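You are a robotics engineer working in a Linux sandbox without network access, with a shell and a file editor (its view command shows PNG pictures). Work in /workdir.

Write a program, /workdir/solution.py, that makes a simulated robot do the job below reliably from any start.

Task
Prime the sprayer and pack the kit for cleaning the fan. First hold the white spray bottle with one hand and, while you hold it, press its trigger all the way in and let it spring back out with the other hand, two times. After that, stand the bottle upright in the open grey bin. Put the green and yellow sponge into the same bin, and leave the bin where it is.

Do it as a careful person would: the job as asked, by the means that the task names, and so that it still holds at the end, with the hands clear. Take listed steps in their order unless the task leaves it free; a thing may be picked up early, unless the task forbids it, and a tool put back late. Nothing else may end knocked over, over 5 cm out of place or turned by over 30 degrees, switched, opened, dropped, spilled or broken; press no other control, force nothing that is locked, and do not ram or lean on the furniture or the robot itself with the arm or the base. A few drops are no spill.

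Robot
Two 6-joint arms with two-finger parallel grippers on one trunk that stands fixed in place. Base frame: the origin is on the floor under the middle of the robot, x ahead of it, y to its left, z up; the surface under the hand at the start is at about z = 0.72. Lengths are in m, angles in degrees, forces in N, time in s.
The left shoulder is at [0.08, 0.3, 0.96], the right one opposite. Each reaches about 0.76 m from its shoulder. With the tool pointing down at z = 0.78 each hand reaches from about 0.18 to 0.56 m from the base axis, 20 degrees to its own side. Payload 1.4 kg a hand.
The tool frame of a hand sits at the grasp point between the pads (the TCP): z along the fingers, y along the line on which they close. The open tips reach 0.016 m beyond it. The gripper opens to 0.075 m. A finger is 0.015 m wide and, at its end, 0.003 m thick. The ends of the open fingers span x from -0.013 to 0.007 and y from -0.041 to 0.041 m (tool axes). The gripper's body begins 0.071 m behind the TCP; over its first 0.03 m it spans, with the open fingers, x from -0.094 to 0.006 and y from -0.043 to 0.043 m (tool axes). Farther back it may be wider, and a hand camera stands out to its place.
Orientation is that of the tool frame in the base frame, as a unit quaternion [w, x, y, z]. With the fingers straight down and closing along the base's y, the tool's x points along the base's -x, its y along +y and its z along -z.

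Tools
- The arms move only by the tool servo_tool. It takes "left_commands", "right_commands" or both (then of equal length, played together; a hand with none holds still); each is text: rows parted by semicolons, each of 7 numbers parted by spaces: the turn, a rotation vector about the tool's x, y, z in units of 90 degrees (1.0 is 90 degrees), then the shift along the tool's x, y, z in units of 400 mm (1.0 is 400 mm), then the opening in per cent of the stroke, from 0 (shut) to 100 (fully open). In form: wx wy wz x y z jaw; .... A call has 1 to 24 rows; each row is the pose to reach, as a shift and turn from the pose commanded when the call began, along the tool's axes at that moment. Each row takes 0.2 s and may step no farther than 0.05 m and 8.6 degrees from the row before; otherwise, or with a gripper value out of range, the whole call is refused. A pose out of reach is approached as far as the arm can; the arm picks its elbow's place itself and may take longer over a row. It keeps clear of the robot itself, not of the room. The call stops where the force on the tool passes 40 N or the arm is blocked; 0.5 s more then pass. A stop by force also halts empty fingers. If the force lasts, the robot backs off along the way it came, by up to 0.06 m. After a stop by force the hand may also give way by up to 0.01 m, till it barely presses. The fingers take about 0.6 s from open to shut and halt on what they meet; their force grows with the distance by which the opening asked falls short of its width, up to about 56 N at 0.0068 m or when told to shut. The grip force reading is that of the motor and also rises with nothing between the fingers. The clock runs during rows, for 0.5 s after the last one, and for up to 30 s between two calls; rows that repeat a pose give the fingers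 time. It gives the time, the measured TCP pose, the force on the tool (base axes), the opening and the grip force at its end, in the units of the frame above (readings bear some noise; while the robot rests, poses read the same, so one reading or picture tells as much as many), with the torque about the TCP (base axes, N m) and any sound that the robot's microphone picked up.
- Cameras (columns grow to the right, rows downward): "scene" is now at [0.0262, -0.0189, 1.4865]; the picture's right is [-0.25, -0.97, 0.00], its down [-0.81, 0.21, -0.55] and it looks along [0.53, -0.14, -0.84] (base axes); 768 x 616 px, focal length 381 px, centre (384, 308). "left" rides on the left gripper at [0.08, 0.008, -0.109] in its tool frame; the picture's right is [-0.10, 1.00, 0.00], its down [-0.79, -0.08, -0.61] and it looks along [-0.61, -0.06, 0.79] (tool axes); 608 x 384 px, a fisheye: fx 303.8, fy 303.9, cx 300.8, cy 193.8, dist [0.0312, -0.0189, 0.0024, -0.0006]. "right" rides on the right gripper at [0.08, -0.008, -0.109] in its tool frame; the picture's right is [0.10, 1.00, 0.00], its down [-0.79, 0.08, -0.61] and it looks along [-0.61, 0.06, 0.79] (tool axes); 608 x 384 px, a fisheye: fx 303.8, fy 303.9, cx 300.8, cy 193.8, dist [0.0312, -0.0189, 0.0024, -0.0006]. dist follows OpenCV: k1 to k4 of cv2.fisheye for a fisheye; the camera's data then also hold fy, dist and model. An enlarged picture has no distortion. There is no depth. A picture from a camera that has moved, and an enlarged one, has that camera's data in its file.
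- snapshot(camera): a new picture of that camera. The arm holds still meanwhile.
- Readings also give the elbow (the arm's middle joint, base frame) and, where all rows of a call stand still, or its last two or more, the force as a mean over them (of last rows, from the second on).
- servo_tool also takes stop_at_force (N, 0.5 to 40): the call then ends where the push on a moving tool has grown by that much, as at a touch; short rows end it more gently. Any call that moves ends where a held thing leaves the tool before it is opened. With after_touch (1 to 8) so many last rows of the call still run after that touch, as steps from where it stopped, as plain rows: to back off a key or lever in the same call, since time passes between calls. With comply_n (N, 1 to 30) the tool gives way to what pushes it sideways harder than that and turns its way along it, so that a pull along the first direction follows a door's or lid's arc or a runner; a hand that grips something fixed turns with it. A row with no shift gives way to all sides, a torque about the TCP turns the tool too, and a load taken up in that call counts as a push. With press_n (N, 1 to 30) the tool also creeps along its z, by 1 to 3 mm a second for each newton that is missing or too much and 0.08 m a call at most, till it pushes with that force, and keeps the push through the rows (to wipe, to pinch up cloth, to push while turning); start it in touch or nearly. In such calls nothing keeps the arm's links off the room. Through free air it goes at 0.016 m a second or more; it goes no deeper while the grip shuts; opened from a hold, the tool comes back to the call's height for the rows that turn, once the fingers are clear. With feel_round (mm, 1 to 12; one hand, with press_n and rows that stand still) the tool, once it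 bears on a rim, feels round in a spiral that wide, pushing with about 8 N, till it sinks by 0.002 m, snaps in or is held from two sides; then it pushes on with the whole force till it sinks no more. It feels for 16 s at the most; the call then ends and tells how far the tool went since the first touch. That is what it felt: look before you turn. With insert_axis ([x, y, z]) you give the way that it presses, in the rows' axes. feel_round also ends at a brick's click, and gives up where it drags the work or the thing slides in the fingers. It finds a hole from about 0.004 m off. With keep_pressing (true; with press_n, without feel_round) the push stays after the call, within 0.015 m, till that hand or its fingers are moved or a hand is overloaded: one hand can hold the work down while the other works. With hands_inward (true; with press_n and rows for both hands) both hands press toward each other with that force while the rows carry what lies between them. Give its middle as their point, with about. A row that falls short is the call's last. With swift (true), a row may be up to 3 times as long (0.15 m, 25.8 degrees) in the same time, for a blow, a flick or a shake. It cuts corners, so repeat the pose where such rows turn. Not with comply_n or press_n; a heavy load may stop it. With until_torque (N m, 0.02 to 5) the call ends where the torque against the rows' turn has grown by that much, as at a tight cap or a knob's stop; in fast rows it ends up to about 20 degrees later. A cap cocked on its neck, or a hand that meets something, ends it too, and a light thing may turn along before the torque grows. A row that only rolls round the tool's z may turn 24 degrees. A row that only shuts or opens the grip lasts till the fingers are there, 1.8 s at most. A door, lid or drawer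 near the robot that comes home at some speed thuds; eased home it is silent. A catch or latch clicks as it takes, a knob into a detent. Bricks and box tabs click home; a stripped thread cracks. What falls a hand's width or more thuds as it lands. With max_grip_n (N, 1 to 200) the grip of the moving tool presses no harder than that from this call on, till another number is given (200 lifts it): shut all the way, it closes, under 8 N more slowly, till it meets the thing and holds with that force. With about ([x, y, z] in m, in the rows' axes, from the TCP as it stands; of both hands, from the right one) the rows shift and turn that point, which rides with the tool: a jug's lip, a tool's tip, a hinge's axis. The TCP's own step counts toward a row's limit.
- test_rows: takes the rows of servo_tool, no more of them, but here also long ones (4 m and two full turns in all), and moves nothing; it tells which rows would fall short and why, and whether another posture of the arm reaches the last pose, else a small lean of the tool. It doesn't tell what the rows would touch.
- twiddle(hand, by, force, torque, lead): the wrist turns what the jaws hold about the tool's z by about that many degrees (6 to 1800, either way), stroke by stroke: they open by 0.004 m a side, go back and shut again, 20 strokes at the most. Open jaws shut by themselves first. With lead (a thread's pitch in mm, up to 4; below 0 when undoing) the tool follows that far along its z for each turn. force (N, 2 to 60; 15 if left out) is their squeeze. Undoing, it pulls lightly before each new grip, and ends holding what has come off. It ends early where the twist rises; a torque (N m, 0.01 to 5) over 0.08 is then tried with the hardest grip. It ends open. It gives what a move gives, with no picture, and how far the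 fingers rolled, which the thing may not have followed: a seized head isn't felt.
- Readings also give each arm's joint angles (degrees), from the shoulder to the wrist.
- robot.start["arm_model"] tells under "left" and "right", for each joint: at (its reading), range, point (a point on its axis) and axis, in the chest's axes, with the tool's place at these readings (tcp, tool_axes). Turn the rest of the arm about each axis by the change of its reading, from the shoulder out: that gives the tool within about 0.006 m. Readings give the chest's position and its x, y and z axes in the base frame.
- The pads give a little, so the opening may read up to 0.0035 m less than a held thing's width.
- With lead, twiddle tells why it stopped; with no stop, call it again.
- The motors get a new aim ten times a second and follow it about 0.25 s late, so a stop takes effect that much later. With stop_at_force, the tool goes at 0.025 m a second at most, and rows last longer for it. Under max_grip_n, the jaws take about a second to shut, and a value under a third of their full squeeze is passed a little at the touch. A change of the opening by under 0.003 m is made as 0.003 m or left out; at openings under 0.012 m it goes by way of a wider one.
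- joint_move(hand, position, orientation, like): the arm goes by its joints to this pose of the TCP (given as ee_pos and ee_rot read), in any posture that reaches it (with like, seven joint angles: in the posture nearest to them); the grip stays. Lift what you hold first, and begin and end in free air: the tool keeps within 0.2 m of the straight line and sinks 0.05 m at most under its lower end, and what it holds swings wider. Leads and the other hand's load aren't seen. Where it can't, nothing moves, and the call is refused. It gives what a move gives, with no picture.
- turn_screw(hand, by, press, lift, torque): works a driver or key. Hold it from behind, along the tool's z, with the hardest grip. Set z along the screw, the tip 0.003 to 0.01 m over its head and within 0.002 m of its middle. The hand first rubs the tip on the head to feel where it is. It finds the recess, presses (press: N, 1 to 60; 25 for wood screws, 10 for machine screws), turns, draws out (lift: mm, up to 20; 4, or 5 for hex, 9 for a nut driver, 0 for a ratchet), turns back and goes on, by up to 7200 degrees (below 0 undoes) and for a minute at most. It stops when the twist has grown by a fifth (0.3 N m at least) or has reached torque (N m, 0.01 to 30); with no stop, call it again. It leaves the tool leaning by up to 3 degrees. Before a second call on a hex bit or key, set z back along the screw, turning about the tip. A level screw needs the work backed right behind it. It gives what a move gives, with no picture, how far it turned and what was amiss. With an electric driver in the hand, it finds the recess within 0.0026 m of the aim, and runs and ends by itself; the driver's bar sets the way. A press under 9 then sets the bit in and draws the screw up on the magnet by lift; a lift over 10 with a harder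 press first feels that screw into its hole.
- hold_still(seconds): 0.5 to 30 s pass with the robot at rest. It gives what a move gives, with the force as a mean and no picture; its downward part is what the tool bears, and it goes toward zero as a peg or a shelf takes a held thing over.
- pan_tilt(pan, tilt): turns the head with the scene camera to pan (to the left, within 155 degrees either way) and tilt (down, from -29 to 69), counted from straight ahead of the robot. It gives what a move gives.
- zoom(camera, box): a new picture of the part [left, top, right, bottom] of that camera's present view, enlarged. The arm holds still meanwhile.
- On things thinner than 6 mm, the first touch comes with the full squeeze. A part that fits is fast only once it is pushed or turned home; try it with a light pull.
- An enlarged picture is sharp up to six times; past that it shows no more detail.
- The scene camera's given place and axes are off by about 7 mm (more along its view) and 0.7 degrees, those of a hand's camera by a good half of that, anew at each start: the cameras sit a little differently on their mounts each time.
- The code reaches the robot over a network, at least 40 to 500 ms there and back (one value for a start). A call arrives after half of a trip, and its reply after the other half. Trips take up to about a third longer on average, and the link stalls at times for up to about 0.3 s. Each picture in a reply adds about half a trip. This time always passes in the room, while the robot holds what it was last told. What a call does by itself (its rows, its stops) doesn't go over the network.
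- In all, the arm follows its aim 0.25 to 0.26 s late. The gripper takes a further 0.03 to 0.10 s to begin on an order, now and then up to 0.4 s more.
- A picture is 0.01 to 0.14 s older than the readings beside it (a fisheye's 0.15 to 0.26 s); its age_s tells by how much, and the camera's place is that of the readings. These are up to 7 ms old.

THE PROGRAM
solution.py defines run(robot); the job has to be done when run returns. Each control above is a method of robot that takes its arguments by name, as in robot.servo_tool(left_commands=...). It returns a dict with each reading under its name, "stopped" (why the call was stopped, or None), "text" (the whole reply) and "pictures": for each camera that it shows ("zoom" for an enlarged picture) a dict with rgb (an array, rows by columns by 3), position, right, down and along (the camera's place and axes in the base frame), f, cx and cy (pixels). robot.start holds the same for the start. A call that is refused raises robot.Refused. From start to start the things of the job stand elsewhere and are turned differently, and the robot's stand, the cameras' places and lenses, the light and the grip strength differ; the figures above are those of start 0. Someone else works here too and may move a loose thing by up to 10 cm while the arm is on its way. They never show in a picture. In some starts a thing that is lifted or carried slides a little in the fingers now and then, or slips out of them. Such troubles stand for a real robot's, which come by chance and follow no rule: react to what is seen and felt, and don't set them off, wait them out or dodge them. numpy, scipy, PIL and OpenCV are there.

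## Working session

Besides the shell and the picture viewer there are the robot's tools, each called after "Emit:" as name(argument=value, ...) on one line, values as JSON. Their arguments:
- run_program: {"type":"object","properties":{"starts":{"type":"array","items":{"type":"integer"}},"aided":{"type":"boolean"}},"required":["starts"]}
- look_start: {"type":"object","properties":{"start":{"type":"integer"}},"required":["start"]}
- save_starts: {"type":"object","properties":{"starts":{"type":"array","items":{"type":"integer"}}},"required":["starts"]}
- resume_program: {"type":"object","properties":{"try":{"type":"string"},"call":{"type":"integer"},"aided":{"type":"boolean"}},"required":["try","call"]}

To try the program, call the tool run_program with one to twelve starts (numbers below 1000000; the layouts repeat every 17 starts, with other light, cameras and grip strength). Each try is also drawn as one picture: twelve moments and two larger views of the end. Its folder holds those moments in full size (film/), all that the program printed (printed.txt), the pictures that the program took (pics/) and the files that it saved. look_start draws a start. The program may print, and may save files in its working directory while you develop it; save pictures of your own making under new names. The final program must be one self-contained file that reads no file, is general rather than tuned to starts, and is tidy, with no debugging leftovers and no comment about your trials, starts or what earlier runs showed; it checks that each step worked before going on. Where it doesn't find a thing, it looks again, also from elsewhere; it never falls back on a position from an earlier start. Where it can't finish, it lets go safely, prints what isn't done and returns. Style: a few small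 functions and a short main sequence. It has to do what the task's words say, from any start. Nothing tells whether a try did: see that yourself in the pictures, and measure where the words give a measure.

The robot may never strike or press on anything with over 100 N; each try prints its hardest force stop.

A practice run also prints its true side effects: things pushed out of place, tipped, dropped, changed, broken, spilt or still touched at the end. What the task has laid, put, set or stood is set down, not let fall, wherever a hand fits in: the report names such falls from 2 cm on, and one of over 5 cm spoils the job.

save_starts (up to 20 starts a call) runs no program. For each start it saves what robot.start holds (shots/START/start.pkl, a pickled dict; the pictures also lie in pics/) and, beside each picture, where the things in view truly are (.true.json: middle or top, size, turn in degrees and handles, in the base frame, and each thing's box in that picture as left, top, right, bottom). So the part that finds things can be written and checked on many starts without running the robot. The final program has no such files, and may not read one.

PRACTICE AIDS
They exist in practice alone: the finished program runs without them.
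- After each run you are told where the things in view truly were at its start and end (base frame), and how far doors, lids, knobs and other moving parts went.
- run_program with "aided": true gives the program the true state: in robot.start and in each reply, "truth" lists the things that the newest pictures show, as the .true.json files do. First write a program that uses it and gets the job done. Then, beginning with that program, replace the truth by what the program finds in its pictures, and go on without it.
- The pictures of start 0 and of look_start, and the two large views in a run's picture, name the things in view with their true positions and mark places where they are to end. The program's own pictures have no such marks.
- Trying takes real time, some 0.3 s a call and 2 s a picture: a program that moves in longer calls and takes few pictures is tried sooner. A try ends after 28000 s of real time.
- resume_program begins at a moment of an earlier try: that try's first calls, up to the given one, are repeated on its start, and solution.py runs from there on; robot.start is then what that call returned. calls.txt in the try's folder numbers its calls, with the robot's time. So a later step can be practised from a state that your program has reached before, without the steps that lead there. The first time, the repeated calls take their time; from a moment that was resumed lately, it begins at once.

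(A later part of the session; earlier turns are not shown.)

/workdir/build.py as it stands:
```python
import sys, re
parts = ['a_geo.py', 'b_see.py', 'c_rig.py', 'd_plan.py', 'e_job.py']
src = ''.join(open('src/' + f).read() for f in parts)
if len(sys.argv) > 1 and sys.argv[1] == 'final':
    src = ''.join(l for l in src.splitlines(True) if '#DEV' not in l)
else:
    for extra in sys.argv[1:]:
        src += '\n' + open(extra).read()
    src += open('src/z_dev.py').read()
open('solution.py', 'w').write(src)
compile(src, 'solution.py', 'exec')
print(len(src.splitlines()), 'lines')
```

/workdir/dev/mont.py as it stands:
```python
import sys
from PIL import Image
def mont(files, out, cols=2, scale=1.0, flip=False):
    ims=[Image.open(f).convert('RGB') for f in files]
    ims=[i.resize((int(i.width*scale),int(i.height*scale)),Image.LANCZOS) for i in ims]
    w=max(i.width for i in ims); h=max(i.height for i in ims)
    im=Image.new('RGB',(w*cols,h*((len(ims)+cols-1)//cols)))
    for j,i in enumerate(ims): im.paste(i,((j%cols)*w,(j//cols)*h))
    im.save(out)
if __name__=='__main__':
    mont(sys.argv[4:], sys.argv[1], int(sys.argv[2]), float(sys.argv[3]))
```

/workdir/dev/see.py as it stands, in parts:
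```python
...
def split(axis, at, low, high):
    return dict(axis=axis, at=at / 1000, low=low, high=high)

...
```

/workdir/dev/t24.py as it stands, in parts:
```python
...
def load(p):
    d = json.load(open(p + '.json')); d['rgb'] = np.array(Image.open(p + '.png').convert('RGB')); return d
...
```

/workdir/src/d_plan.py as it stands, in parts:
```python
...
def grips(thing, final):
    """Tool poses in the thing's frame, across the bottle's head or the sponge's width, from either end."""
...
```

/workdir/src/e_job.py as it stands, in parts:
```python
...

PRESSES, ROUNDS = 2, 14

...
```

```bash
cd /workdir && cat > dev/t32.py <<'EOF'
import pickle,glob,re,collections,numpy as np
rows=pickle.load(open('tmp/grips.pkl','rb'))
by=collections.defaultdict(list)
for r in rows:
    s=int(r['run'].split('start')[1]); by[s%17,s,r['run'][:3]].append(('%s%.0f%s'%(r['hand'][0],r['pitch'],'f' if abs(r['rel'])>90 else 'b'))+('*' if r['slip'] else ''))
last=None
for k in sorted(by):
    if k[0]!=last: print('\nlayout',k[0],end=': '); last=k[0]
    print('%d/%s[%s]'%(k[1],k[2],' '.join(by[k])),end=' ')
print()
n=s=0
for d in sorted(glob.glob('runs/0*/notes.txt')):
    N=open(d).read().splitlines()
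    for i,l in enumerate(N):
        if ' shut ' in l and i+2<len(N) and 'truth sponge' in N[i+1]:
            n+=1
            if 'STOP' in N[i+2] or 'TROUBLE' in N[i+2]: print(d,N[i+2][:120])
print(n,'sponge grips')
for name,key,edges in (('pitch','pitch',[0,32,37,42,50]),('force','force',[45,52,54,56,58,62])):
    for a,b in zip(edges,edges[1:]):
        R=[r for r in rows if a<=r[key]<b]; print(name,a,b,len(R),sum(r['slip'] for r in R))
for h in ('left','right'):
  for f in (0,1):
    R=[r for r in rows if r['hand']==h and (abs(r['rel'])>90)==f]; print(h,'front' if f else 'back',len(R),sum(r['slip'] for r in R))
EOF
python dev/t32.py
```

```text
layout 0: 0/020[l35f r44b r45b r45b r45b] 0/021[l35f* l35f* l35f r45b] 0/027[l35f r45b] 17/028[l35f r45b] 34/032[l35f r40b] 68/036[l35f r40b] 85/042[l35f r45b] 
layout 1: 1/021[l44b r45f r45f] 1/022[l45b r45f* r45f* r45f r45f] 18/028[l44b r45f] 35/032[l45b r45f r45f* r35f* r45f] 52/035[l45b r45f] 69/036[l44b r45f* r45f] 
layout 2: 2/020[l45b r40f* r39f] 2/021[l45b r40f] 2/022[l45b r40f] 19/028[l45f] 19/031[l45f r35b* r35b] 36/032[l45f r35b] 53/035[l44f r45b] 70/036[l45b r40f] 70/042[l45b r40f* r40f] 
layout 3: 3/021[l30f r40b* l40f r40b] 3/027[l30f r40b] 20/028[l30f r45f] 37/032[l30f r40b] 54/035[l30f r40b] 71/036[l30f* l30f* l35f r45b] 71/042[l30f r45b] 
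layout 4: 4/021[l45b r45b* r45b* r45b r45b] 4/027[l45b r45b] 21/028[l40b* l45b r45f] 21/031[l40b] 21/032[l45b* l45b r45b] 38/032[l40b r45b] 55/035[l45f r45f] 72/036[l44f* l45f r45f] 
layout 5: 5/020[l45f l45f r30f] 5/021[l45f l45f l45f l45f r30f] 5/022[l45f r30f r40f] 22/028[l45f r30f* r35f] 39/032[l45f r30f] 56/035[l45f r30f r29f r40f] 73/036[l45f r30f] 
layout 6: 6/020[r30f r30f r30f r30f] 6/022[l45f r45f] 6/025[l45f r45f] 23/028[r30f] 57/035[l45f r45f] 74/036[l45f* l45f r45f] 
layout 7: 7/022[l45f r40f] 24/028[l45f r40f] 24/031[l45f r40f] 58/035[l45f r40f] 75/036[l45f r40f] 
layout 8: 8/022[l45f r35f] 25/028[l40f r40b] 25/031[l40f r35b] 59/035[l40f r35b] 76/042[l40f r35b* r30b* r29b* l40f r45f* r45f* r30f* r45f] 
layout 9: 9/022[l45f r45f] 26/028[l45f* l45f r45f] 60/035[l45f r45f] 77/042[l45f r45f r35f] 
layout 10: 10/022[l45f r45f] 27/028[l45f r45f] 61/035[l45f r45f] 78/042[l45f r35f] 
layout 11: 11/025[l45b r45b] 28/028[l45b r45b] 62/035[l30b r40b r30b] 79/042[l45b r40b] 
layout 12: 12/025[l40f r45f] 29/032[l35f r45f] 63/035[l35f r46f] 80/042[l45b r40b] 
layout 13: 13/025[l45b r44b] 30/032[l45b r45f] 64/036[l45b* l30b r45f] 81/042[l45b r45b] 
layout 14: 14/025[l45f r45f] 31/032[l45f* l30f r45b] 65/036[l45f r45f] 82/042[l45f r45b] 
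layout 15: 15/025[l45f* l45f r45f] 15/027[l45f r45f] 32/032[l45f r45f r45f] 66/036[l45f r45f] 83/042[l45f r45f] 
layout 16: 16/025[l45b r45b] 33/032[l45b r45b] 67/036[l40b r40b] 84/042[l45b r45b] 
runs/025_start15/notes.txt 177.9 TROUBLE the right hand has no good hold of the sponge
runs/025_start15/notes.txt 213.3 TROUBLE the right hand has no good hold of the sponge
runs/025_start15/notes.txt 249.0 TROUBLE the right hand has no good hold of the sponge
runs/025_start15/notes.txt 284.7 TROUBLE the right hand has no good hold of the sponge
runs/025_start15/notes.txt 320.3 TROUBLE the right hand has no good hold of the sponge
runs/025_start15/notes.txt 360.4 TROUBLE the right hand has no good hold of the sponge
runs/025_start15/notes.txt 401.1 TROUBLE the right hand has no good hold of the sponge
runs/025_start15/notes.txt 441.9 TROUBLE the right hand has no good hold of the sponge
runs/025_start15/notes.txt 482.9 TROUBLE the right hand has no good hold of the sponge
runs/025_start15/notes.txt 523.1 TROUBLE the right hand has no good hold of the sponge
runs/025_start15/notes.txt 563.1 TROUBLE the right hand has no good hold of the sponge
runs/028_start24/notes.txt 191.3 TROUBLE the right arm cannot go that way
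runs/028_start24/notes.txt 229.8 TROUBLE the right arm cannot go that way
runs/028_start24/notes.txt 268.2 TROUBLE the right arm cannot go that way
159 sponge grips
pitch 0 32 28 6
pitch 32 37 23 5
pitch 37 42 37 4
pitch 42 50 146 15
force 45 52 69 12
force 52 54 27 4
force 54 56 30 3
force 56 58 41 2
force 58 62 67 9
left back 33 3
left front 76 9
right back 48 7
right front 77 11
```

```bash
cd /workdir && grep -v '^ *[0-9.]* mount' runs/042_start77/notes.txt | cut -c1-150 | sed -n 1,50p; echo; grep -v '^ *[0-9.]* mount' runs/042_start85/notes.txt | cut -c1-150 | tail -32
```

```text
 11.4 locate bottle [0.385 0.333] 110 0.80 vs truth [ 1. 21.  0.] 1
 11.4 locate sponge [0.366 0.031] 29 0.94 vs truth [-4. 13.  0.] 0
 11.4 locate bin [ 0.446 -0.128] 1 0.89 vs truth [-3. 12.  0.] 1
 11.4 final grip bottle inf pitch 30
 11.4 relay bottle left pitch 45 twist 24 [0.362 0.171] -165
 23.2 sight left bottle [  9. -38.  -8.] [ 2.1 -0.  -0.9] 0.90 vs truth [  9. -17.  -8.] -0
 23.2 TROUBLE the bottle may have been moved
 31.8 locate bottle [0.385 0.333] 110 0.80 vs truth [ 1. 21.  0.] 1
 31.8 locate sponge [0.366 0.031] 29 0.95 vs truth [-4. 13.  0.] 1
 31.8 locate bin [ 0.446 -0.128] 1 0.89 vs truth [-3. 12.  0.] 1
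 31.8 final grip bottle inf pitch 30
 31.8 relay bottle left pitch 45 twist 24 [0.362 0.171] -165
 41.7 sight left bottle [  9. -38.  -8.] [ 2.1  0.  -0.8] 0.90 vs truth [ 10. -17.  -8.] -0
 44.2 sight left bottle [-4.  9.  2.] [ 2.2  0.  -0.2] 0.89 vs truth [ 6. -8. -7.] -0
 48.8 close left [0.391 0.303 0.966] err [ 1. -0. -0.] lead 4 w 0.0749 0.0
 50.7 shut left [0.39  0.301 0.965] err [-0. -2. -2.] lead 3 w 0.0238 49.7
 50.7       truth bottle [0.378, 0.315, 0.855] [0.72, 0.99] tilt 0 yaw 133 trig -0.0
 56.6 carried left [0.364 0.152 0.998] err [-2.  1.  7.] lead 34 w 0.0238 49.7
 56.6       truth bottle [0.35, 0.144, 0.888] [0.752, 1.025] tilt 2 yaw -166 trig -0.0
 60.2 down left [0.363 0.153 0.964] err [-2.  2.  2.] lead 4 w 0.0238 50.0
 60.2       truth bottle [0.348, 0.145, 0.855] [0.72, 0.991] tilt 1 yaw -166 trig -0.0
 62.1 open left [0.364 0.153 0.964] err [-2.  2. -0.] lead 3 w 0.0749 0.1
 62.1       truth bottle [0.349, 0.144, 0.855] [0.72, 0.99] tilt 0 yaw -166 trig -0.0
 69.0 locate bottle [0.353 0.159] -164 0.85 vs truth [-1. 14.  0.] 2
 69.0 locate sponge [0.366 0.031] 29 0.94 vs truth [-4. 13.  0.] 0
 69.0 locate bin [ 0.446 -0.128] 1 0.89 vs truth [-3. 12.  0.] 1
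 69.0 final grip bottle 0.056 pitch 45
 77.2 sight right bottle [ 2. 10.  8.] [-4.4  0.1 -2.6] 0.93 vs truth [ 1. 23.  8.] -1
 79.3 sight right bottle [ 0. -4. -1.] [-4.7  0.9 -0.3] 0.94 vs truth [ 1. 19.  7.] -1
 86.4 close right [0.355 0.165 0.979] err [-0.  1. -1.] lead 3 w 0.0749 0.0
 88.3 shut right [0.355 0.171 0.979] err [-0.  7. -1.] lead 7 w 0.0238 50.0
 88.3       truth bottle [0.348, 0.149, 0.856] [0.719, 0.992] tilt 2 yaw -166 trig -0.0
 88.3 TROUBLE the right arm cannot go that way
 92.0 down right [0.354 0.17  0.979] err [-1.  6.  3.] lead 7 w 0.0238 50.3
 92.0       truth bottle [0.348, 0.149, 0.856] [0.72, 0.992] tilt 2 yaw -166 trig -0.0
 93.9 open right [0.353 0.165 0.98 ] err [-3.  1.  1.] lead 3 w 0.0749 0.0
 93.9       truth bottle [0.349, 0.144, 0.855] [0.72, 0.99] tilt 0 yaw -166 trig -0.0
104.5 locate bottle [0.353 0.159] -164 0.85 vs truth [-1. 14.  0.] 2
104.5 locate sponge [0.366 0.031] 29 0.95 vs truth [-4. 13.  0.] 1
104.5 locate bin [ 0.445 -0.128] 1 0.88 vs truth [-4. 12.  0.] 1
104.5 final grip bottle 0.066 pitch 35
113.0 sight right bottle [-3.  6. 15.] [-5.   1.7 -2.1] 0.89 vs truth [-4. 20. 15.] -0
114.9 sight right bottle [ 4. -2. -5.] [-5.   1.1 -0.3] 0.93 vs truth [-0. 18. 10.] -1
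120.8 close right [0.355 0.165 0.982] err [ 1.  1. -2.] lead 3 w 0.0749 0.0
122.7 shut right [0.355 0.17  0.983] err [ 1.  7. -0.] lead 6 w 0.0238 50.0
122.7       truth bottle [0.349, 0.149, 0.856] [0.719, 0.992] tilt 3 yaw -165 trig -0.0
130.6 carried right [0.516 0.079 1.006] err [ 3.  4. -3.] lead 73 w 0.0238 50.2
130.6       truth bottle [0.514, 0.05, 0.874] [0.737, 1.012] tilt 2 yaw -104 trig -0.0
130.6 prime at [0.517 0.079 0.753] -105 [-34.  24. 136. -70.  19.   0.]
136.5 sight left bottle [ 23. -30. -18.] [-0.1 -0.9  0.9] 0.87 vs truth [24. -6. -5.] -0

201.2 eased left [ 0.467 -0.121  0.751] err [ 1.  1. -7.] lead 7 w 0.0547 4.4
201.2       truth sponge [0.468, -0.109, 0.737] 0.754 tilt None yaw 166 trig -0.0
203.2 opened left [ 0.466 -0.12   0.75 ] err [ 0.  1. -8.] lead 8 w 0.0749 0.0
203.2       truth sponge [0.467, -0.109, 0.736] 0.752 tilt None yaw 166 trig -0.0
207.1 risen left [ 0.451 -0.121  0.804] err [ 0.  1. -9.] lead 9 w 0.0749 0.1
207.1       truth sponge [0.467, -0.109, 0.736] 0.752 tilt None yaw 166 trig -0.0
216.3 open left [ 0.45  -0.119  0.807] err [-1.  3. -6.] lead 6 w 0.0749 0.0
216.3       truth sponge [0.467, -0.109, 0.736] 0.752 tilt None yaw 166 trig -0.0
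225.4 locate bottle [ 0.568 -0.343] -3 0.79 vs truth [ -9. -10.  -5.] -1
225.4 locate sponge [ 0.453 -0.112] 165 0.96 vs truth [-14.  -3.   0.] -1
225.4 locate bin [ 0.533 -0.34 ] 0 0.74 vs truth [-17.   0.   0.] 0
225.4 final grip sponge 0.000 pitch 53
234.7 sight right sponge [14. 10. -1.] [ 0.  -2.1  1.7] 0.98 vs truth [-0.  7. -1.] 1
236.9 sight right sponge [ 1. -1. -0.] [-0.1 -2.3  0.1] 0.98 vs truth [ 0.  6. -2.] 1
241.7 close right [ 0.469 -0.103  0.743] err [2. 1. 1.] lead 3 w 0.0749 0.0
244.8 shut right [ 0.471 -0.102  0.743] err [4. 2. 2.] lead 4 w 0.0551 3.7
244.8       truth sponge [0.469, -0.104, 0.736] 0.752 tilt None yaw 166 trig -0.0
252.7 carried right [ 0.48  -0.337  0.812] err [-4. -1.  0.] lead 4 w 0.0551 3.7
252.7       truth sponge [0.476, -0.337, 0.804] 0.821 tilt None yaw 179 trig -0.0
258.6 down right [ 0.489 -0.335  0.746] err [ 5. -0.  6.] lead 7 w 0.0554 4.5
258.6       truth sponge [0.485, -0.335, 0.743] 0.764 tilt None yaw 179 trig -0.0
260.2 eased right [ 0.487 -0.335  0.752] err [ 3. -0. -3.] lead 3 w 0.0554 4.7
260.2       truth sponge [0.484, -0.335, 0.745] 0.764 tilt None yaw 179 trig -0.0
262.3 opened right [ 0.487 -0.335  0.752] err [ 3.  0. -3.] lead 3 w 0.0749 0.1
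262.3       truth sponge [0.484, -0.335, 0.747] 0.766 tilt None yaw 179 trig -0.0
266.3 risen right [ 0.474 -0.335  0.807] err [ 5.  0. -4.] lead 4 w 0.0749 0.0
266.3       truth sponge [0.483, -0.335, 0.747] 0.766 tilt None yaw 180 trig -0.0
275.3 open right [ 0.472 -0.334  0.806] err [ 3.  1. -5.] lead 4 w 0.0749 0.0
275.3       truth sponge [0.483, -0.333, 0.746] 0.766 tilt None yaw 179 trig -0.0
282.3 locate bottle [ 0.569 -0.342] -4 0.80 vs truth [ -9. -10.  -5.] -1
282.3 locate sponge [ 0.497 -0.349] -6 0.64 vs truth [ 14. -16. -10.] -5
282.3 locate bin [ 0.533 -0.34 ] -0 0.71 vs truth [-16.  -1.   0.] -0
```

```bash
cd /workdir && sed -i 's/^PRESSES, ROUNDS = 2, 14/PRESSES, ROUNDS = 2, 20/' src/e_job.py && python build.py final && grep -nE 'note\(|show\(|tell\(|DEV|truth|SHOWN|LOOKS|open\(|pickle|record\(' solution.py; awk 'length>120' solution.py; python -m pyflakes solution.py 2>&1 | head; cp solution.py tmp/final_044.py
```

```text
1050 lines
python3.13: No module named pyflakes
```

Emit:
run_program(starts=[86,87,88,89,90,91,92,93,94,95,96,97])

```text
start 86: the program ran to its end; ended at 196 s after 104 calls; force stops 0; side effects: none; picture: runs/044_start86/film.png
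truly, at the start (base frame, m): spray bottle middle [0.55, 0.149, 0.855], turned 161.0 degrees; spray bottle trigger middle [0.585, 0.137, 0.945], turned to -0.0 degrees (shut 0.0, open 20.0); parts bin middle [0.549, -0.29, 0.784], turned -90.0 degrees; sponge middle [0.524, -0.109, 0.736]
truly, at the end (base frame, m): spray bottle middle [0.577, -0.273, 0.859], turned -3.0 degrees; spray bottle trigger middle [0.54, -0.272, 0.95], turned to -0.0 degrees (shut 0.0, open 20.0); parts bin middle [0.55, -0.29, 0.783], turned -90.0 degrees; sponge middle [0.483, -0.288, 0.754]
truly, parts that move: spray bottle trigger turns from 0 (shut) to 20 (open) degrees: -0 at the start, -0 to 20 on the way, -0 at the end; fan rotor turns from 0 (shut) to 360 (open) degrees: 0 at the start, 0 to 0 on the way, 0 at the end; light switch rocker turns from -7 (shut) to 7 (open) degrees: 7 at the start, 7 to 7 on the way, 7 at the end
Done: the sprayer is primed and stands in the bin with the sponge.

start 87: the program ran to its end; ended at 317 s after 165 calls; force stops 0; side effects: none; picture: runs/044_start87/film.png
truly, at the start (base frame, m): spray bottle middle [0.37, 0.361, 0.855], turned 100.0 degrees; spray bottle trigger middle [0.377, 0.324, 0.945], turned to -0.0 degrees (shut 0.0, open 20.0); parts bin middle [0.399, -0.14, 0.784], turned -90.0 degrees; sponge middle [0.31, 0.106, 0.736]; pivot nut middle [0.6, 0.221, 0.723], turned -70.0 degrees; pivot bolt middle [0.583, 0.189, 0.725], turned -93.0 degrees; speed knob middle [0.576, 0.15, 0.737], turned -50.0 degrees; swing cord toggle middle [0.661, -0.1, 0.725], turned -98.0 degrees; cross-head screwdriver middle [0.725, -0.044, 0.733], turned 93.0 degrees; mains cord middle [0.7, -0.079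, 0.732]; front guard middle [0.793, 0.229, 0.93], turned 18.0 degrees; fan rotor middle [0.815, 0.228, 0.899], turned to 0.0 degrees (shut 0.0, open 360.0)
truly, at the end (base frame, m): spray bottle middle [0.437, -0.14, 0.859], turned -1.0 degrees; spray bottle trigger middle [0.401, -0.14, 0.95], turned to -0.0 degrees (shut 0.0, open 20.0); parts bin middle [0.4, -0.14, 0.783], turned -90.0 degrees; sponge middle [0.338, -0.146, 0.741]
truly, parts that move: spray bottle trigger turns from 0 (shut) to 20 (open) degrees: -0 at the start, -0 to 20 on the way, -0 at the end; fan rotor turns from 0 (shut) to 360 (open) degrees: 0 at the start, 0 to 0 on the way, 0 at the end; clamp screw turns from 0 (shut) to 1440 (open) degrees: 720 at the start, 720 to 720 on the way, 720 at the end
Done: the sprayer is primed and stands in the bin with the sponge.

start 88: the program ran to its end; ended at 177 s after 91 calls; force stops 0; side effects: none; picture: runs/044_start88/film.png
truly, at the start (base frame, m): spray bottle middle [0.57, 0.006, 0.855], turned -83.0 degrees; spray bottle trigger middle [0.565, 0.043, 0.945], turned to -0.0 degrees (shut 0.0, open 20.0); parts bin middle [0.549, -0.34, 0.784], turned -90.0 degrees; sponge middle [0.471, -0.113, 0.736]; speed knob middle [0.726, -0.05, 0.737], turned -50.0 degrees
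truly, at the end (base frame, m): spray bottle middle [0.587, -0.33, 0.859], turned 178.0 degrees; spray bottle trigger middle [0.624, -0.332, 0.949], turned to -0.0 degrees (shut 0.0, open 20.0); parts bin middle [0.549, -0.337, 0.782], turned -92.0 degrees; sponge middle [0.485, -0.327, 0.741]
truly, parts that move: spray bottle trigger turns from 0 (shut) to 20 (open) degrees: -0 at the start, -0 to 20 on the way, -0 at the end; fan rotor turns from 0 (shut) to 360 (open) degrees: 0 at the start, 0 to 0 on the way, 0 at the end
Done: the sprayer is primed and stands in the bin with the sponge.

start 89: the program ran to its end; ended at 195 s after 100 calls; force stops 0; side effects: none; picture: runs/044_start89/film.png
truly, at the start (base frame, m): spray bottle middle [0.463, 0.221, 0.855], turned 86.0 degrees; spray bottle trigger middle [0.46, 0.184, 0.945], turned to -0.0 degrees (shut 0.0, open 20.0); parts bin middle [0.449, -0.24, 0.784], turned -90.0 degrees; sponge middle [0.361, 0.074, 0.736]; swing cord toggle middle [0.711, -0.2, 0.725], turned -98.0 degrees; cross-head screwdriver middle [0.775, -0.144, 0.733], turned 93.0 degrees; mains cord middle [0.75, -0.179, 0.732]; pivot nut middle [0.65, 0.121, 0.723], turned -70.0 degrees; pivot bolt middle [0.633, 0.089, 0.725], turned -93.0 degrees; speed knob middle [0.626, 0.05, 0.737], turned -50.0 degrees
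truly, at the end (base frame, m): spray bottle middle [0.491, -0.231, 0.86], turned 176.0 degrees; spray bottle trigger middle [0.528, -0.234, 0.95], turned to -0.0 degrees (shut 0.0, open 20.0); parts bin middle [0.45, -0.24, 0.783], turned -90.0 degrees; sponge middle [0.388, -0.23, 0.741]
truly, parts that move: spray bottle trigger turns from 0 (shut) to 20 (open) degrees: -0 at the start, -0 to 20 on the way, -0 at the end; fan rotor turns from 0 (shut) to 360 (open) degrees: 0 at the start, 0 to 0 on the way, 0 at the end
Done: the sprayer is primed and stands in the bin with the sponge.

start 90: the program ran to its end; ended at 326 s after 150 calls; force stops 0; side effects: none; picture: runs/044_start90/film.png
truly, at the start (base frame, m): spray bottle middle [0.567, 0.289, 0.855], turned 27.0 degrees; spray bottle trigger middle [0.534, 0.272, 0.945], turned to -0.0 degrees (shut 0.0, open 20.0); parts bin middle [0.599, -0.19, 0.784], turned -90.0 degrees; sponge middle [0.502, 0.03, 0.736]
truly, at the end (base frame, m): spray bottle middle [0.639, -0.21, 0.861], turned 0.0 degrees; spray bottle trigger middle [0.603, -0.213, 0.951], turned to -0.0 degrees (shut 0.0, open 20.0); parts bin middle [0.6, -0.191, 0.785], turned -90.0 degrees; sponge middle [0.542, -0.191, 0.743]
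truly, parts that move: spray bottle trigger turns from 0 (shut) to 20 (open) degrees: -0 at the start, -0 to 20 on the way, -0 at the end; clamp screw turns from 0 (shut) to 1440 (open) degrees: 720 at the start, 720 to 720 on the way, 720 at the end
Done: the sprayer is primed and stands in the bin with the sponge.

start 91: the program ran to its end; ended at 204 s after 101 calls; force stops 0; side effects: none; picture: runs/044_start91/film.png
truly, at the start (base frame, m): spray bottle middle [0.323, 0.23, 0.855], turned 14.0 degrees; spray bottle trigger middle [0.287, 0.221, 0.945], turned to -0.0 degrees (shut 0.0, open 20.0); parts bin middle [0.449, -0.24, 0.784], turned -90.0 degrees; sponge middle [0.459, 0.088, 0.736]; pivot nut middle [0.65, 0.121, 0.723], turned -70.0 degrees; pivot bolt middle [0.633, 0.089, 0.725], turned -93.0 degrees; swing cord toggle middle [0.711, -0.2, 0.725], turned -98.0 degrees; speed knob middle [0.626, 0.05, 0.737], turned -50.0 degrees; cross-head screwdriver middle [0.775, -0.144, 0.733], turned 93.0 degrees; mains cord middle [0.75, -0.179, 0.732]
truly, at the end (base frame, m): spray bottle middle [0.486, -0.232, 0.859], turned -1.0 degrees; spray bottle trigger middle [0.45, -0.232, 0.95], turned to -0.0 degrees (shut 0.0, open 20.0); parts bin middle [0.45, -0.24, 0.783], turned -90.0 degrees; sponge middle [0.389, -0.233, 0.741]
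truly, parts that move: spray bottle trigger turns from 0 (shut) to 20 (open) degrees: -0 at the start, -0 to 20 on the way, -0 at the end; fan rotor turns from 0 (shut) to 360 (open) degrees: 0 at the start, 0 to 0 on the way, 0 at the end
Done: the sprayer is primed and stands in the bin with the sponge.

start 92: the program ran to its end; ended at 268 s after 130 calls; force stops 0; side effects: none; picture: runs/044_start92/film.png
truly, at the start (base frame, m): spray bottle middle [0.547, 0.263, 0.855], turned 46.0 degrees; spray bottle trigger middle [0.522, 0.237, 0.945], turned to -0.0 degrees (shut 0.0, open 20.0); parts bin middle [0.549, -0.14, 0.784], turned -90.0 degrees; sponge middle [0.545, 0.121, 0.736]; pivot bolt middle [0.733, 0.189, 0.725], turned -93.0 degrees; speed knob middle [0.726, 0.15, 0.737], turned -50.0 degrees; pivot nut middle [0.75, 0.221, 0.723], turned -70.0 degrees
truly, at the end (base frame, m): spray bottle middle [0.588, -0.15, 0.859], turned 0.0 degrees; spray bottle trigger middle [0.552, -0.15, 0.949], turned to -0.0 degrees (shut 0.0, open 20.0); parts bin middle [0.551, -0.141, 0.782], turned -90.0 degrees; sponge middle [0.49, -0.137, 0.74]
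truly, parts that move: spray bottle trigger turns from 0 (shut) to 20 (open) degrees: -0 at the start, -0 to 20 on the way, -0 at the end; fan rotor turns from 0 (shut) to 360 (open) degrees: 0 at the start, 0 to 0 on the way, 0 at the end; clamp screw turns from 0 (shut) to 1440 (open) degrees: 720 at the start, 720 to 720 on the way, 720 at the end
Done: the sprayer is primed and stands in the bin with the sponge.

start 93: the program ran to its end; ended at 308 s after 125 calls; force stops 0; side effects: none; picture: runs/044_start93/film.png
truly, at the start (base frame, m): spray bottle middle [0.511, 0.343, 0.855], turned 68.0 degrees; spray bottle trigger middle [0.497, 0.309, 0.945], turned to -0.0 degrees (shut 0.0, open 20.0); parts bin middle [0.449, -0.19, 0.784], turned -90.0 degrees; sponge middle [0.352, 0.034, 0.736]; swing cord toggle middle [0.711, -0.15, 0.725], turned -98.0 degrees; pivot bolt middle [0.633, 0.139, 0.725], turned -93.0 degrees; pivot nut middle [0.65, 0.171, 0.723], turned -70.0 degrees; speed knob middle [0.626, 0.1, 0.737], turned -50.0 degrees; cross-head screwdriver middle [0.775, -0.094, 0.733], turned 93.0 degrees; mains cord middle [0.75, -0.129, 0.732]
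truly, at the end (base frame, m): spray bottle middle [0.49, -0.205, 0.861], turned -1.0 degrees; spray bottle trigger middle [0.451, -0.207, 0.95], turned to -0.0 degrees (shut 0.0, open 20.0); parts bin middle [0.45, -0.19, 0.783], turned -90.0 degrees; sponge middle [0.396, -0.197, 0.741]
truly, parts that move: spray bottle trigger turns from 0 (shut) to 20 (open) degrees: -0 at the start, -0 to 20 on the way, -0 at the end; fan rotor turns from 0 (shut) to 360 (open) degrees: 0 at the start, 0 to 0 on the way, 0 at the end
Done: the sprayer is primed and stands in the bin with the sponge.

start 94: the program ran to its end; ended at 219 s after 113 calls; force stops 0; side effects: none; picture: runs/044_start94/film.png
truly, at the start (base frame, m): spray bottle middle [0.382, 0.317, 0.855], turned -71.0 degrees; spray bottle trigger middle [0.37, 0.352, 0.945], turned to -0.0 degrees (shut 0.0, open 20.0); parts bin middle [0.449, -0.14, 0.784], turned -90.0 degrees; sponge middle [0.37, 0.018, 0.736]; pivot nut middle [0.65, 0.221, 0.723], turned -70.0 degrees; pivot bolt middle [0.633, 0.189, 0.725], turned -93.0 degrees; speed knob middle [0.626, 0.15, 0.737], turned -50.0 degrees; front guard middle [0.843, 0.229, 0.93], turned 18.0 degrees; fan rotor middle [0.865, 0.228, 0.899], turned to 0.0 degrees (shut 0.0, open 360.0); cross-head screwdriver middle [0.775, -0.044, 0.733], turned 93.0 degrees
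truly, at the end (base frame, m): spray bottle middle [0.482, -0.14, 0.859], turned 3.0 degrees; spray bottle trigger middle [0.445, -0.142, 0.949], turned to -0.0 degrees (shut 0.0, open 20.0); parts bin middle [0.449, -0.138, 0.782], turned -89.0 degrees; sponge middle [0.384, -0.135, 0.74]
truly, parts that move: spray bottle trigger turns from 0 (shut) to 20 (open) degrees: -0 at the start, -0 to 20 on the way, -0 at the end; fan rotor turns from 0 (shut) to 360 (open) degrees: 0 at the start, 0 to 0 on the way, 0 at the end; clamp screw turns from 0 (shut) to 1440 (open) degrees: 720 at the start, 720 to 720 on the way, 720 at the end
Done: the sprayer is primed and stands in the bin with the sponge.

start 95: the program ran to its end; ended at 214 s after 113 calls; force stops 0; side effects: none; picture: runs/044_start95/film.png
truly, at the start (base frame, m): spray bottle middle [0.49, 0.332, 0.855], turned 47.0 degrees; spray bottle trigger middle [0.465, 0.305, 0.945], turned to -0.0 degrees (shut 0.0, open 20.0); parts bin middle [0.549, -0.19, 0.784], turned -90.0 degrees; sponge middle [0.491, 0.002, 0.736]
truly, at the end (base frame, m): spray bottle middle [0.58, -0.195, 0.859], turned -1.0 degrees; spray bottle trigger middle [0.544, -0.195, 0.95], turned to -0.0 degrees (shut 0.0, open 20.0); parts bin middle [0.55, -0.19, 0.783], turned -90.0 degrees; sponge middle [0.484, -0.193, 0.745]
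truly, parts that move: spray bottle trigger turns from 0 (shut) to 20 (open) degrees: -0 at the start, -0 to 20 on the way, -0 at the end; clamp screw turns from 0 (shut) to 1440 (open) degrees: 720 at the start, 720 to 720 on the way, 720 at the end
Done: the sprayer is primed and stands in the bin with the sponge.

start 96: the program ran to its end; ended at 210 s after 92 calls; force stops 0; side effects: none; picture: runs/044_start96/film.png
truly, at the start (base frame, m): spray bottle middle [0.59, 0.284, 0.855], turned 135.0 degrees; spray bottle trigger middle [0.616, 0.259, 0.945], turned to -0.0 degrees (shut 0.0, open 20.0); parts bin middle [0.499, -0.24, 0.784], turned -90.0 degrees; sponge middle [0.457, -0.015, 0.736]; pivot nut middle [0.7, 0.121, 0.723], turned -70.0 degrees; pivot bolt middle [0.683, 0.089, 0.725], turned -93.0 degrees; speed knob middle [0.676, 0.05, 0.737], turned -50.0 degrees; swing cord toggle middle [0.761, -0.2, 0.725], turned -98.0 degrees; cross-head screwdriver middle [0.825, -0.144, 0.733], turned 93.0 degrees; mains cord middle [0.8, -0.179, 0.732]
truly, at the end (base frame, m): spray bottle middle [0.543, -0.237, 0.861], turned -180.0 degrees; spray bottle trigger middle [0.576, -0.238, 0.953], turned to -0.0 degrees (shut 0.0, open 20.0); parts bin middle [0.5, -0.24, 0.783], turned -90.0 degrees; sponge middle [0.444, -0.244, 0.741]
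truly, parts that move: spray bottle trigger turns from 0 (shut) to 20 (open) degrees: -0 at the start, -0 to 20 on the way, -0 at the end; fan rotor turns from 0 (shut) to 360 (open) degrees: 0 at the start, 0 to 0 on the way, 0 at the end; clamp screw turns from 0 (shut) to 1440 (open) degrees: 720 at the start, 720 to 720 on the way, 720 at the end
Done: the sprayer is primed and stands in the bin with the sponge.

start 97: the program ran to its end; ended at 253 s after 113 calls; force stops 0; side effects: none; picture: runs/044_start97/film.png
truly, at the start (base frame, m): spray bottle middle [0.489, 0.132, 0.855], turned -107.0 degrees; spray bottle trigger middle [0.499, 0.168, 0.945], turned to -0.0 degrees (shut 0.0, open 20.0); parts bin middle [0.499, -0.24, 0.784], turned -90.0 degrees; sponge middle [0.42, -0.036, 0.736]; pivot nut middle [0.7, 0.121, 0.723], turned -70.0 degrees; pivot bolt middle [0.683, 0.089, 0.725], turned -93.0 degrees; speed knob middle [0.676, 0.05, 0.737], turned -50.0 degrees; cross-head screwdriver middle [0.825, -0.144, 0.733], turned 93.0 degrees; mains cord middle [0.8, -0.179, 0.732]
truly, at the end (base frame, m): spray bottle middle [0.539, -0.253, 0.859], turned -1.0 degrees; spray bottle trigger middle [0.503, -0.252, 0.949], turned to -0.0 degrees (shut 0.0, open 20.0); parts bin middle [0.501, -0.241, 0.782], turned -91.0 degrees; sponge middle [0.441, -0.242, 0.74]
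truly, parts that move: spray bottle trigger turns from 0 (shut) to 20 (open) degrees: -0 at the start, -0 to 20 on the way, -0 at the end; fan rotor turns from 0 (shut) to 360 (open) degrees: 0 at the start, 0 to 0 on the way, 0 at the end
Done: the sprayer is primed and stands in the bin with the sponge.
```

View /workdir/runs/044_start86/film.png

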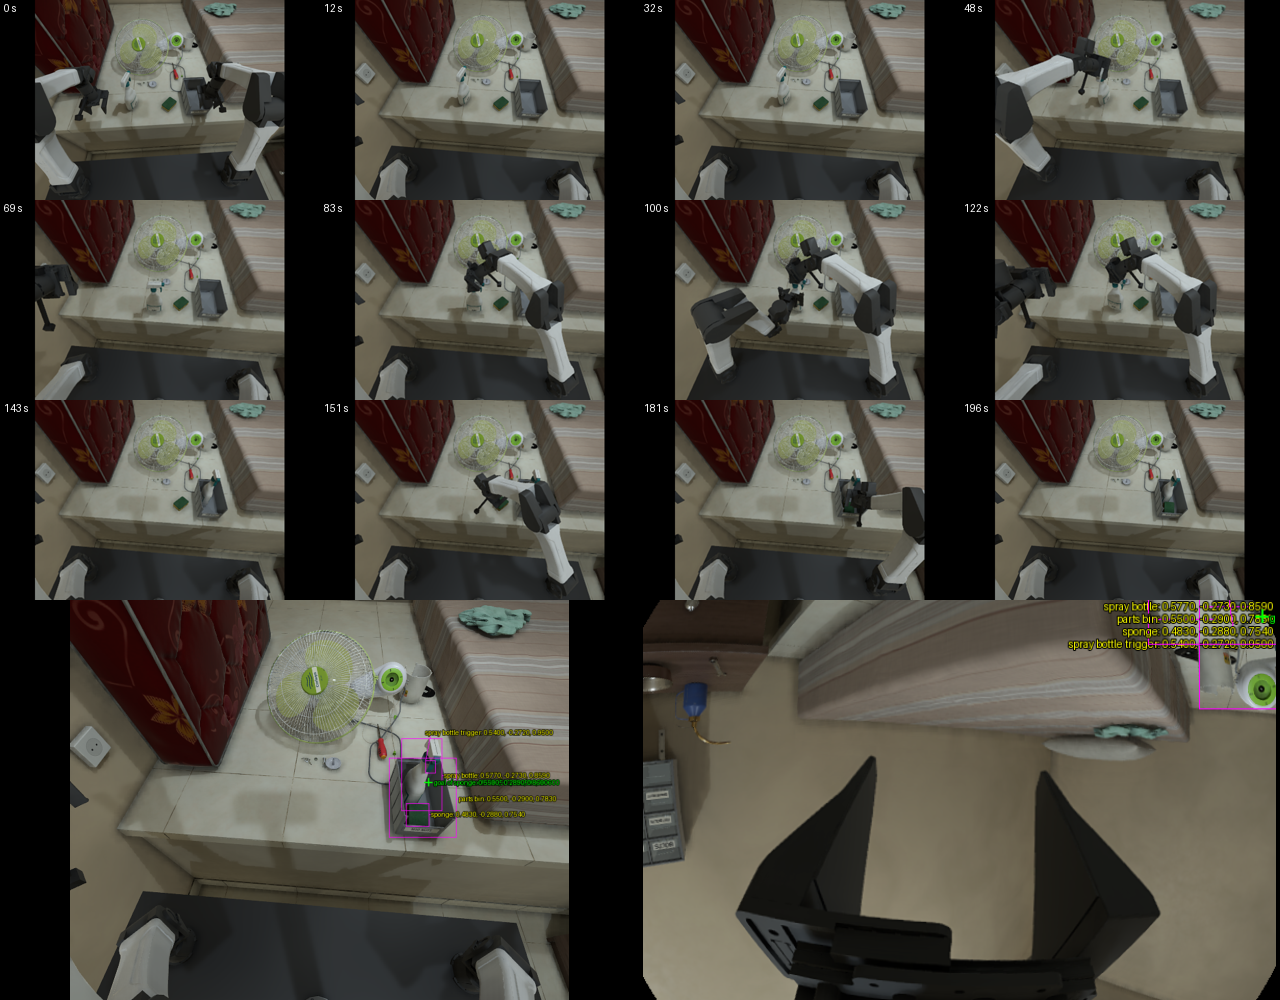

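View /workdir/runs/044_start90/film.png

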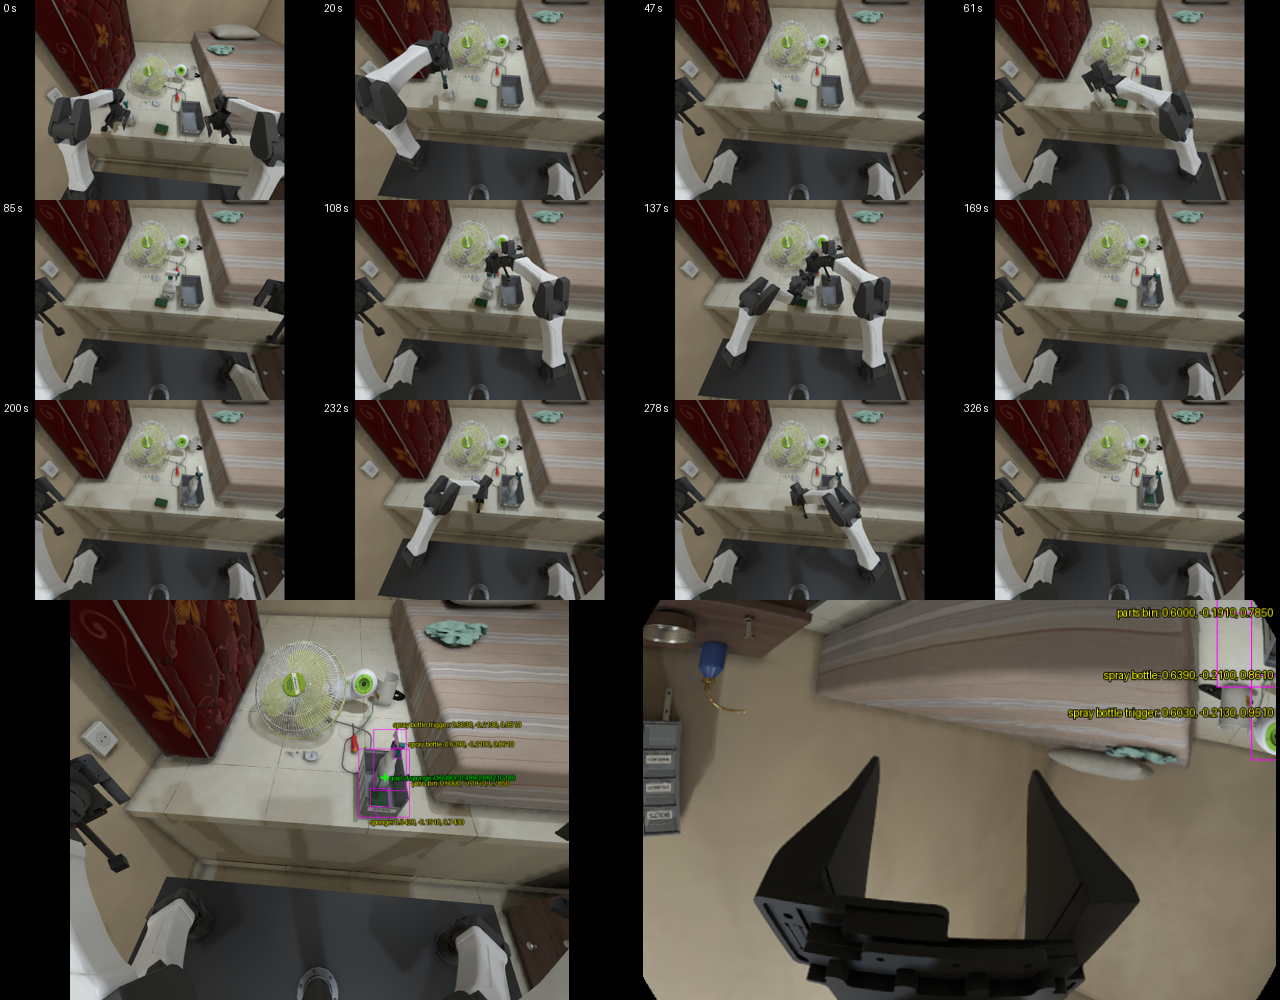

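```bash
cd /workdir && for s in 86 90; do ls runs/044_start$s/pics | grep zoom.png | tail -3; done; ls runs/044_start86/film
```

```text
126_zoom.png
127_zoom.png
128_zoom.png
181_zoom.png
182_zoom.png
183_zoom.png
00_0s.png
01_12s.png
02_32s.png
03_48s.png
04_69s.png
05_83s.png
06_100s.png
07_122s.png
08_143s.png
09_151s.png
10_181s.png
11_196s.png
```

```bash
cd /workdir && python dev/mont.py tmp/m.png 2 0.9 runs/044_start86/pics/128_zoom.png runs/044_start90/pics/183_zoom.png
```

```text
(no output)
```

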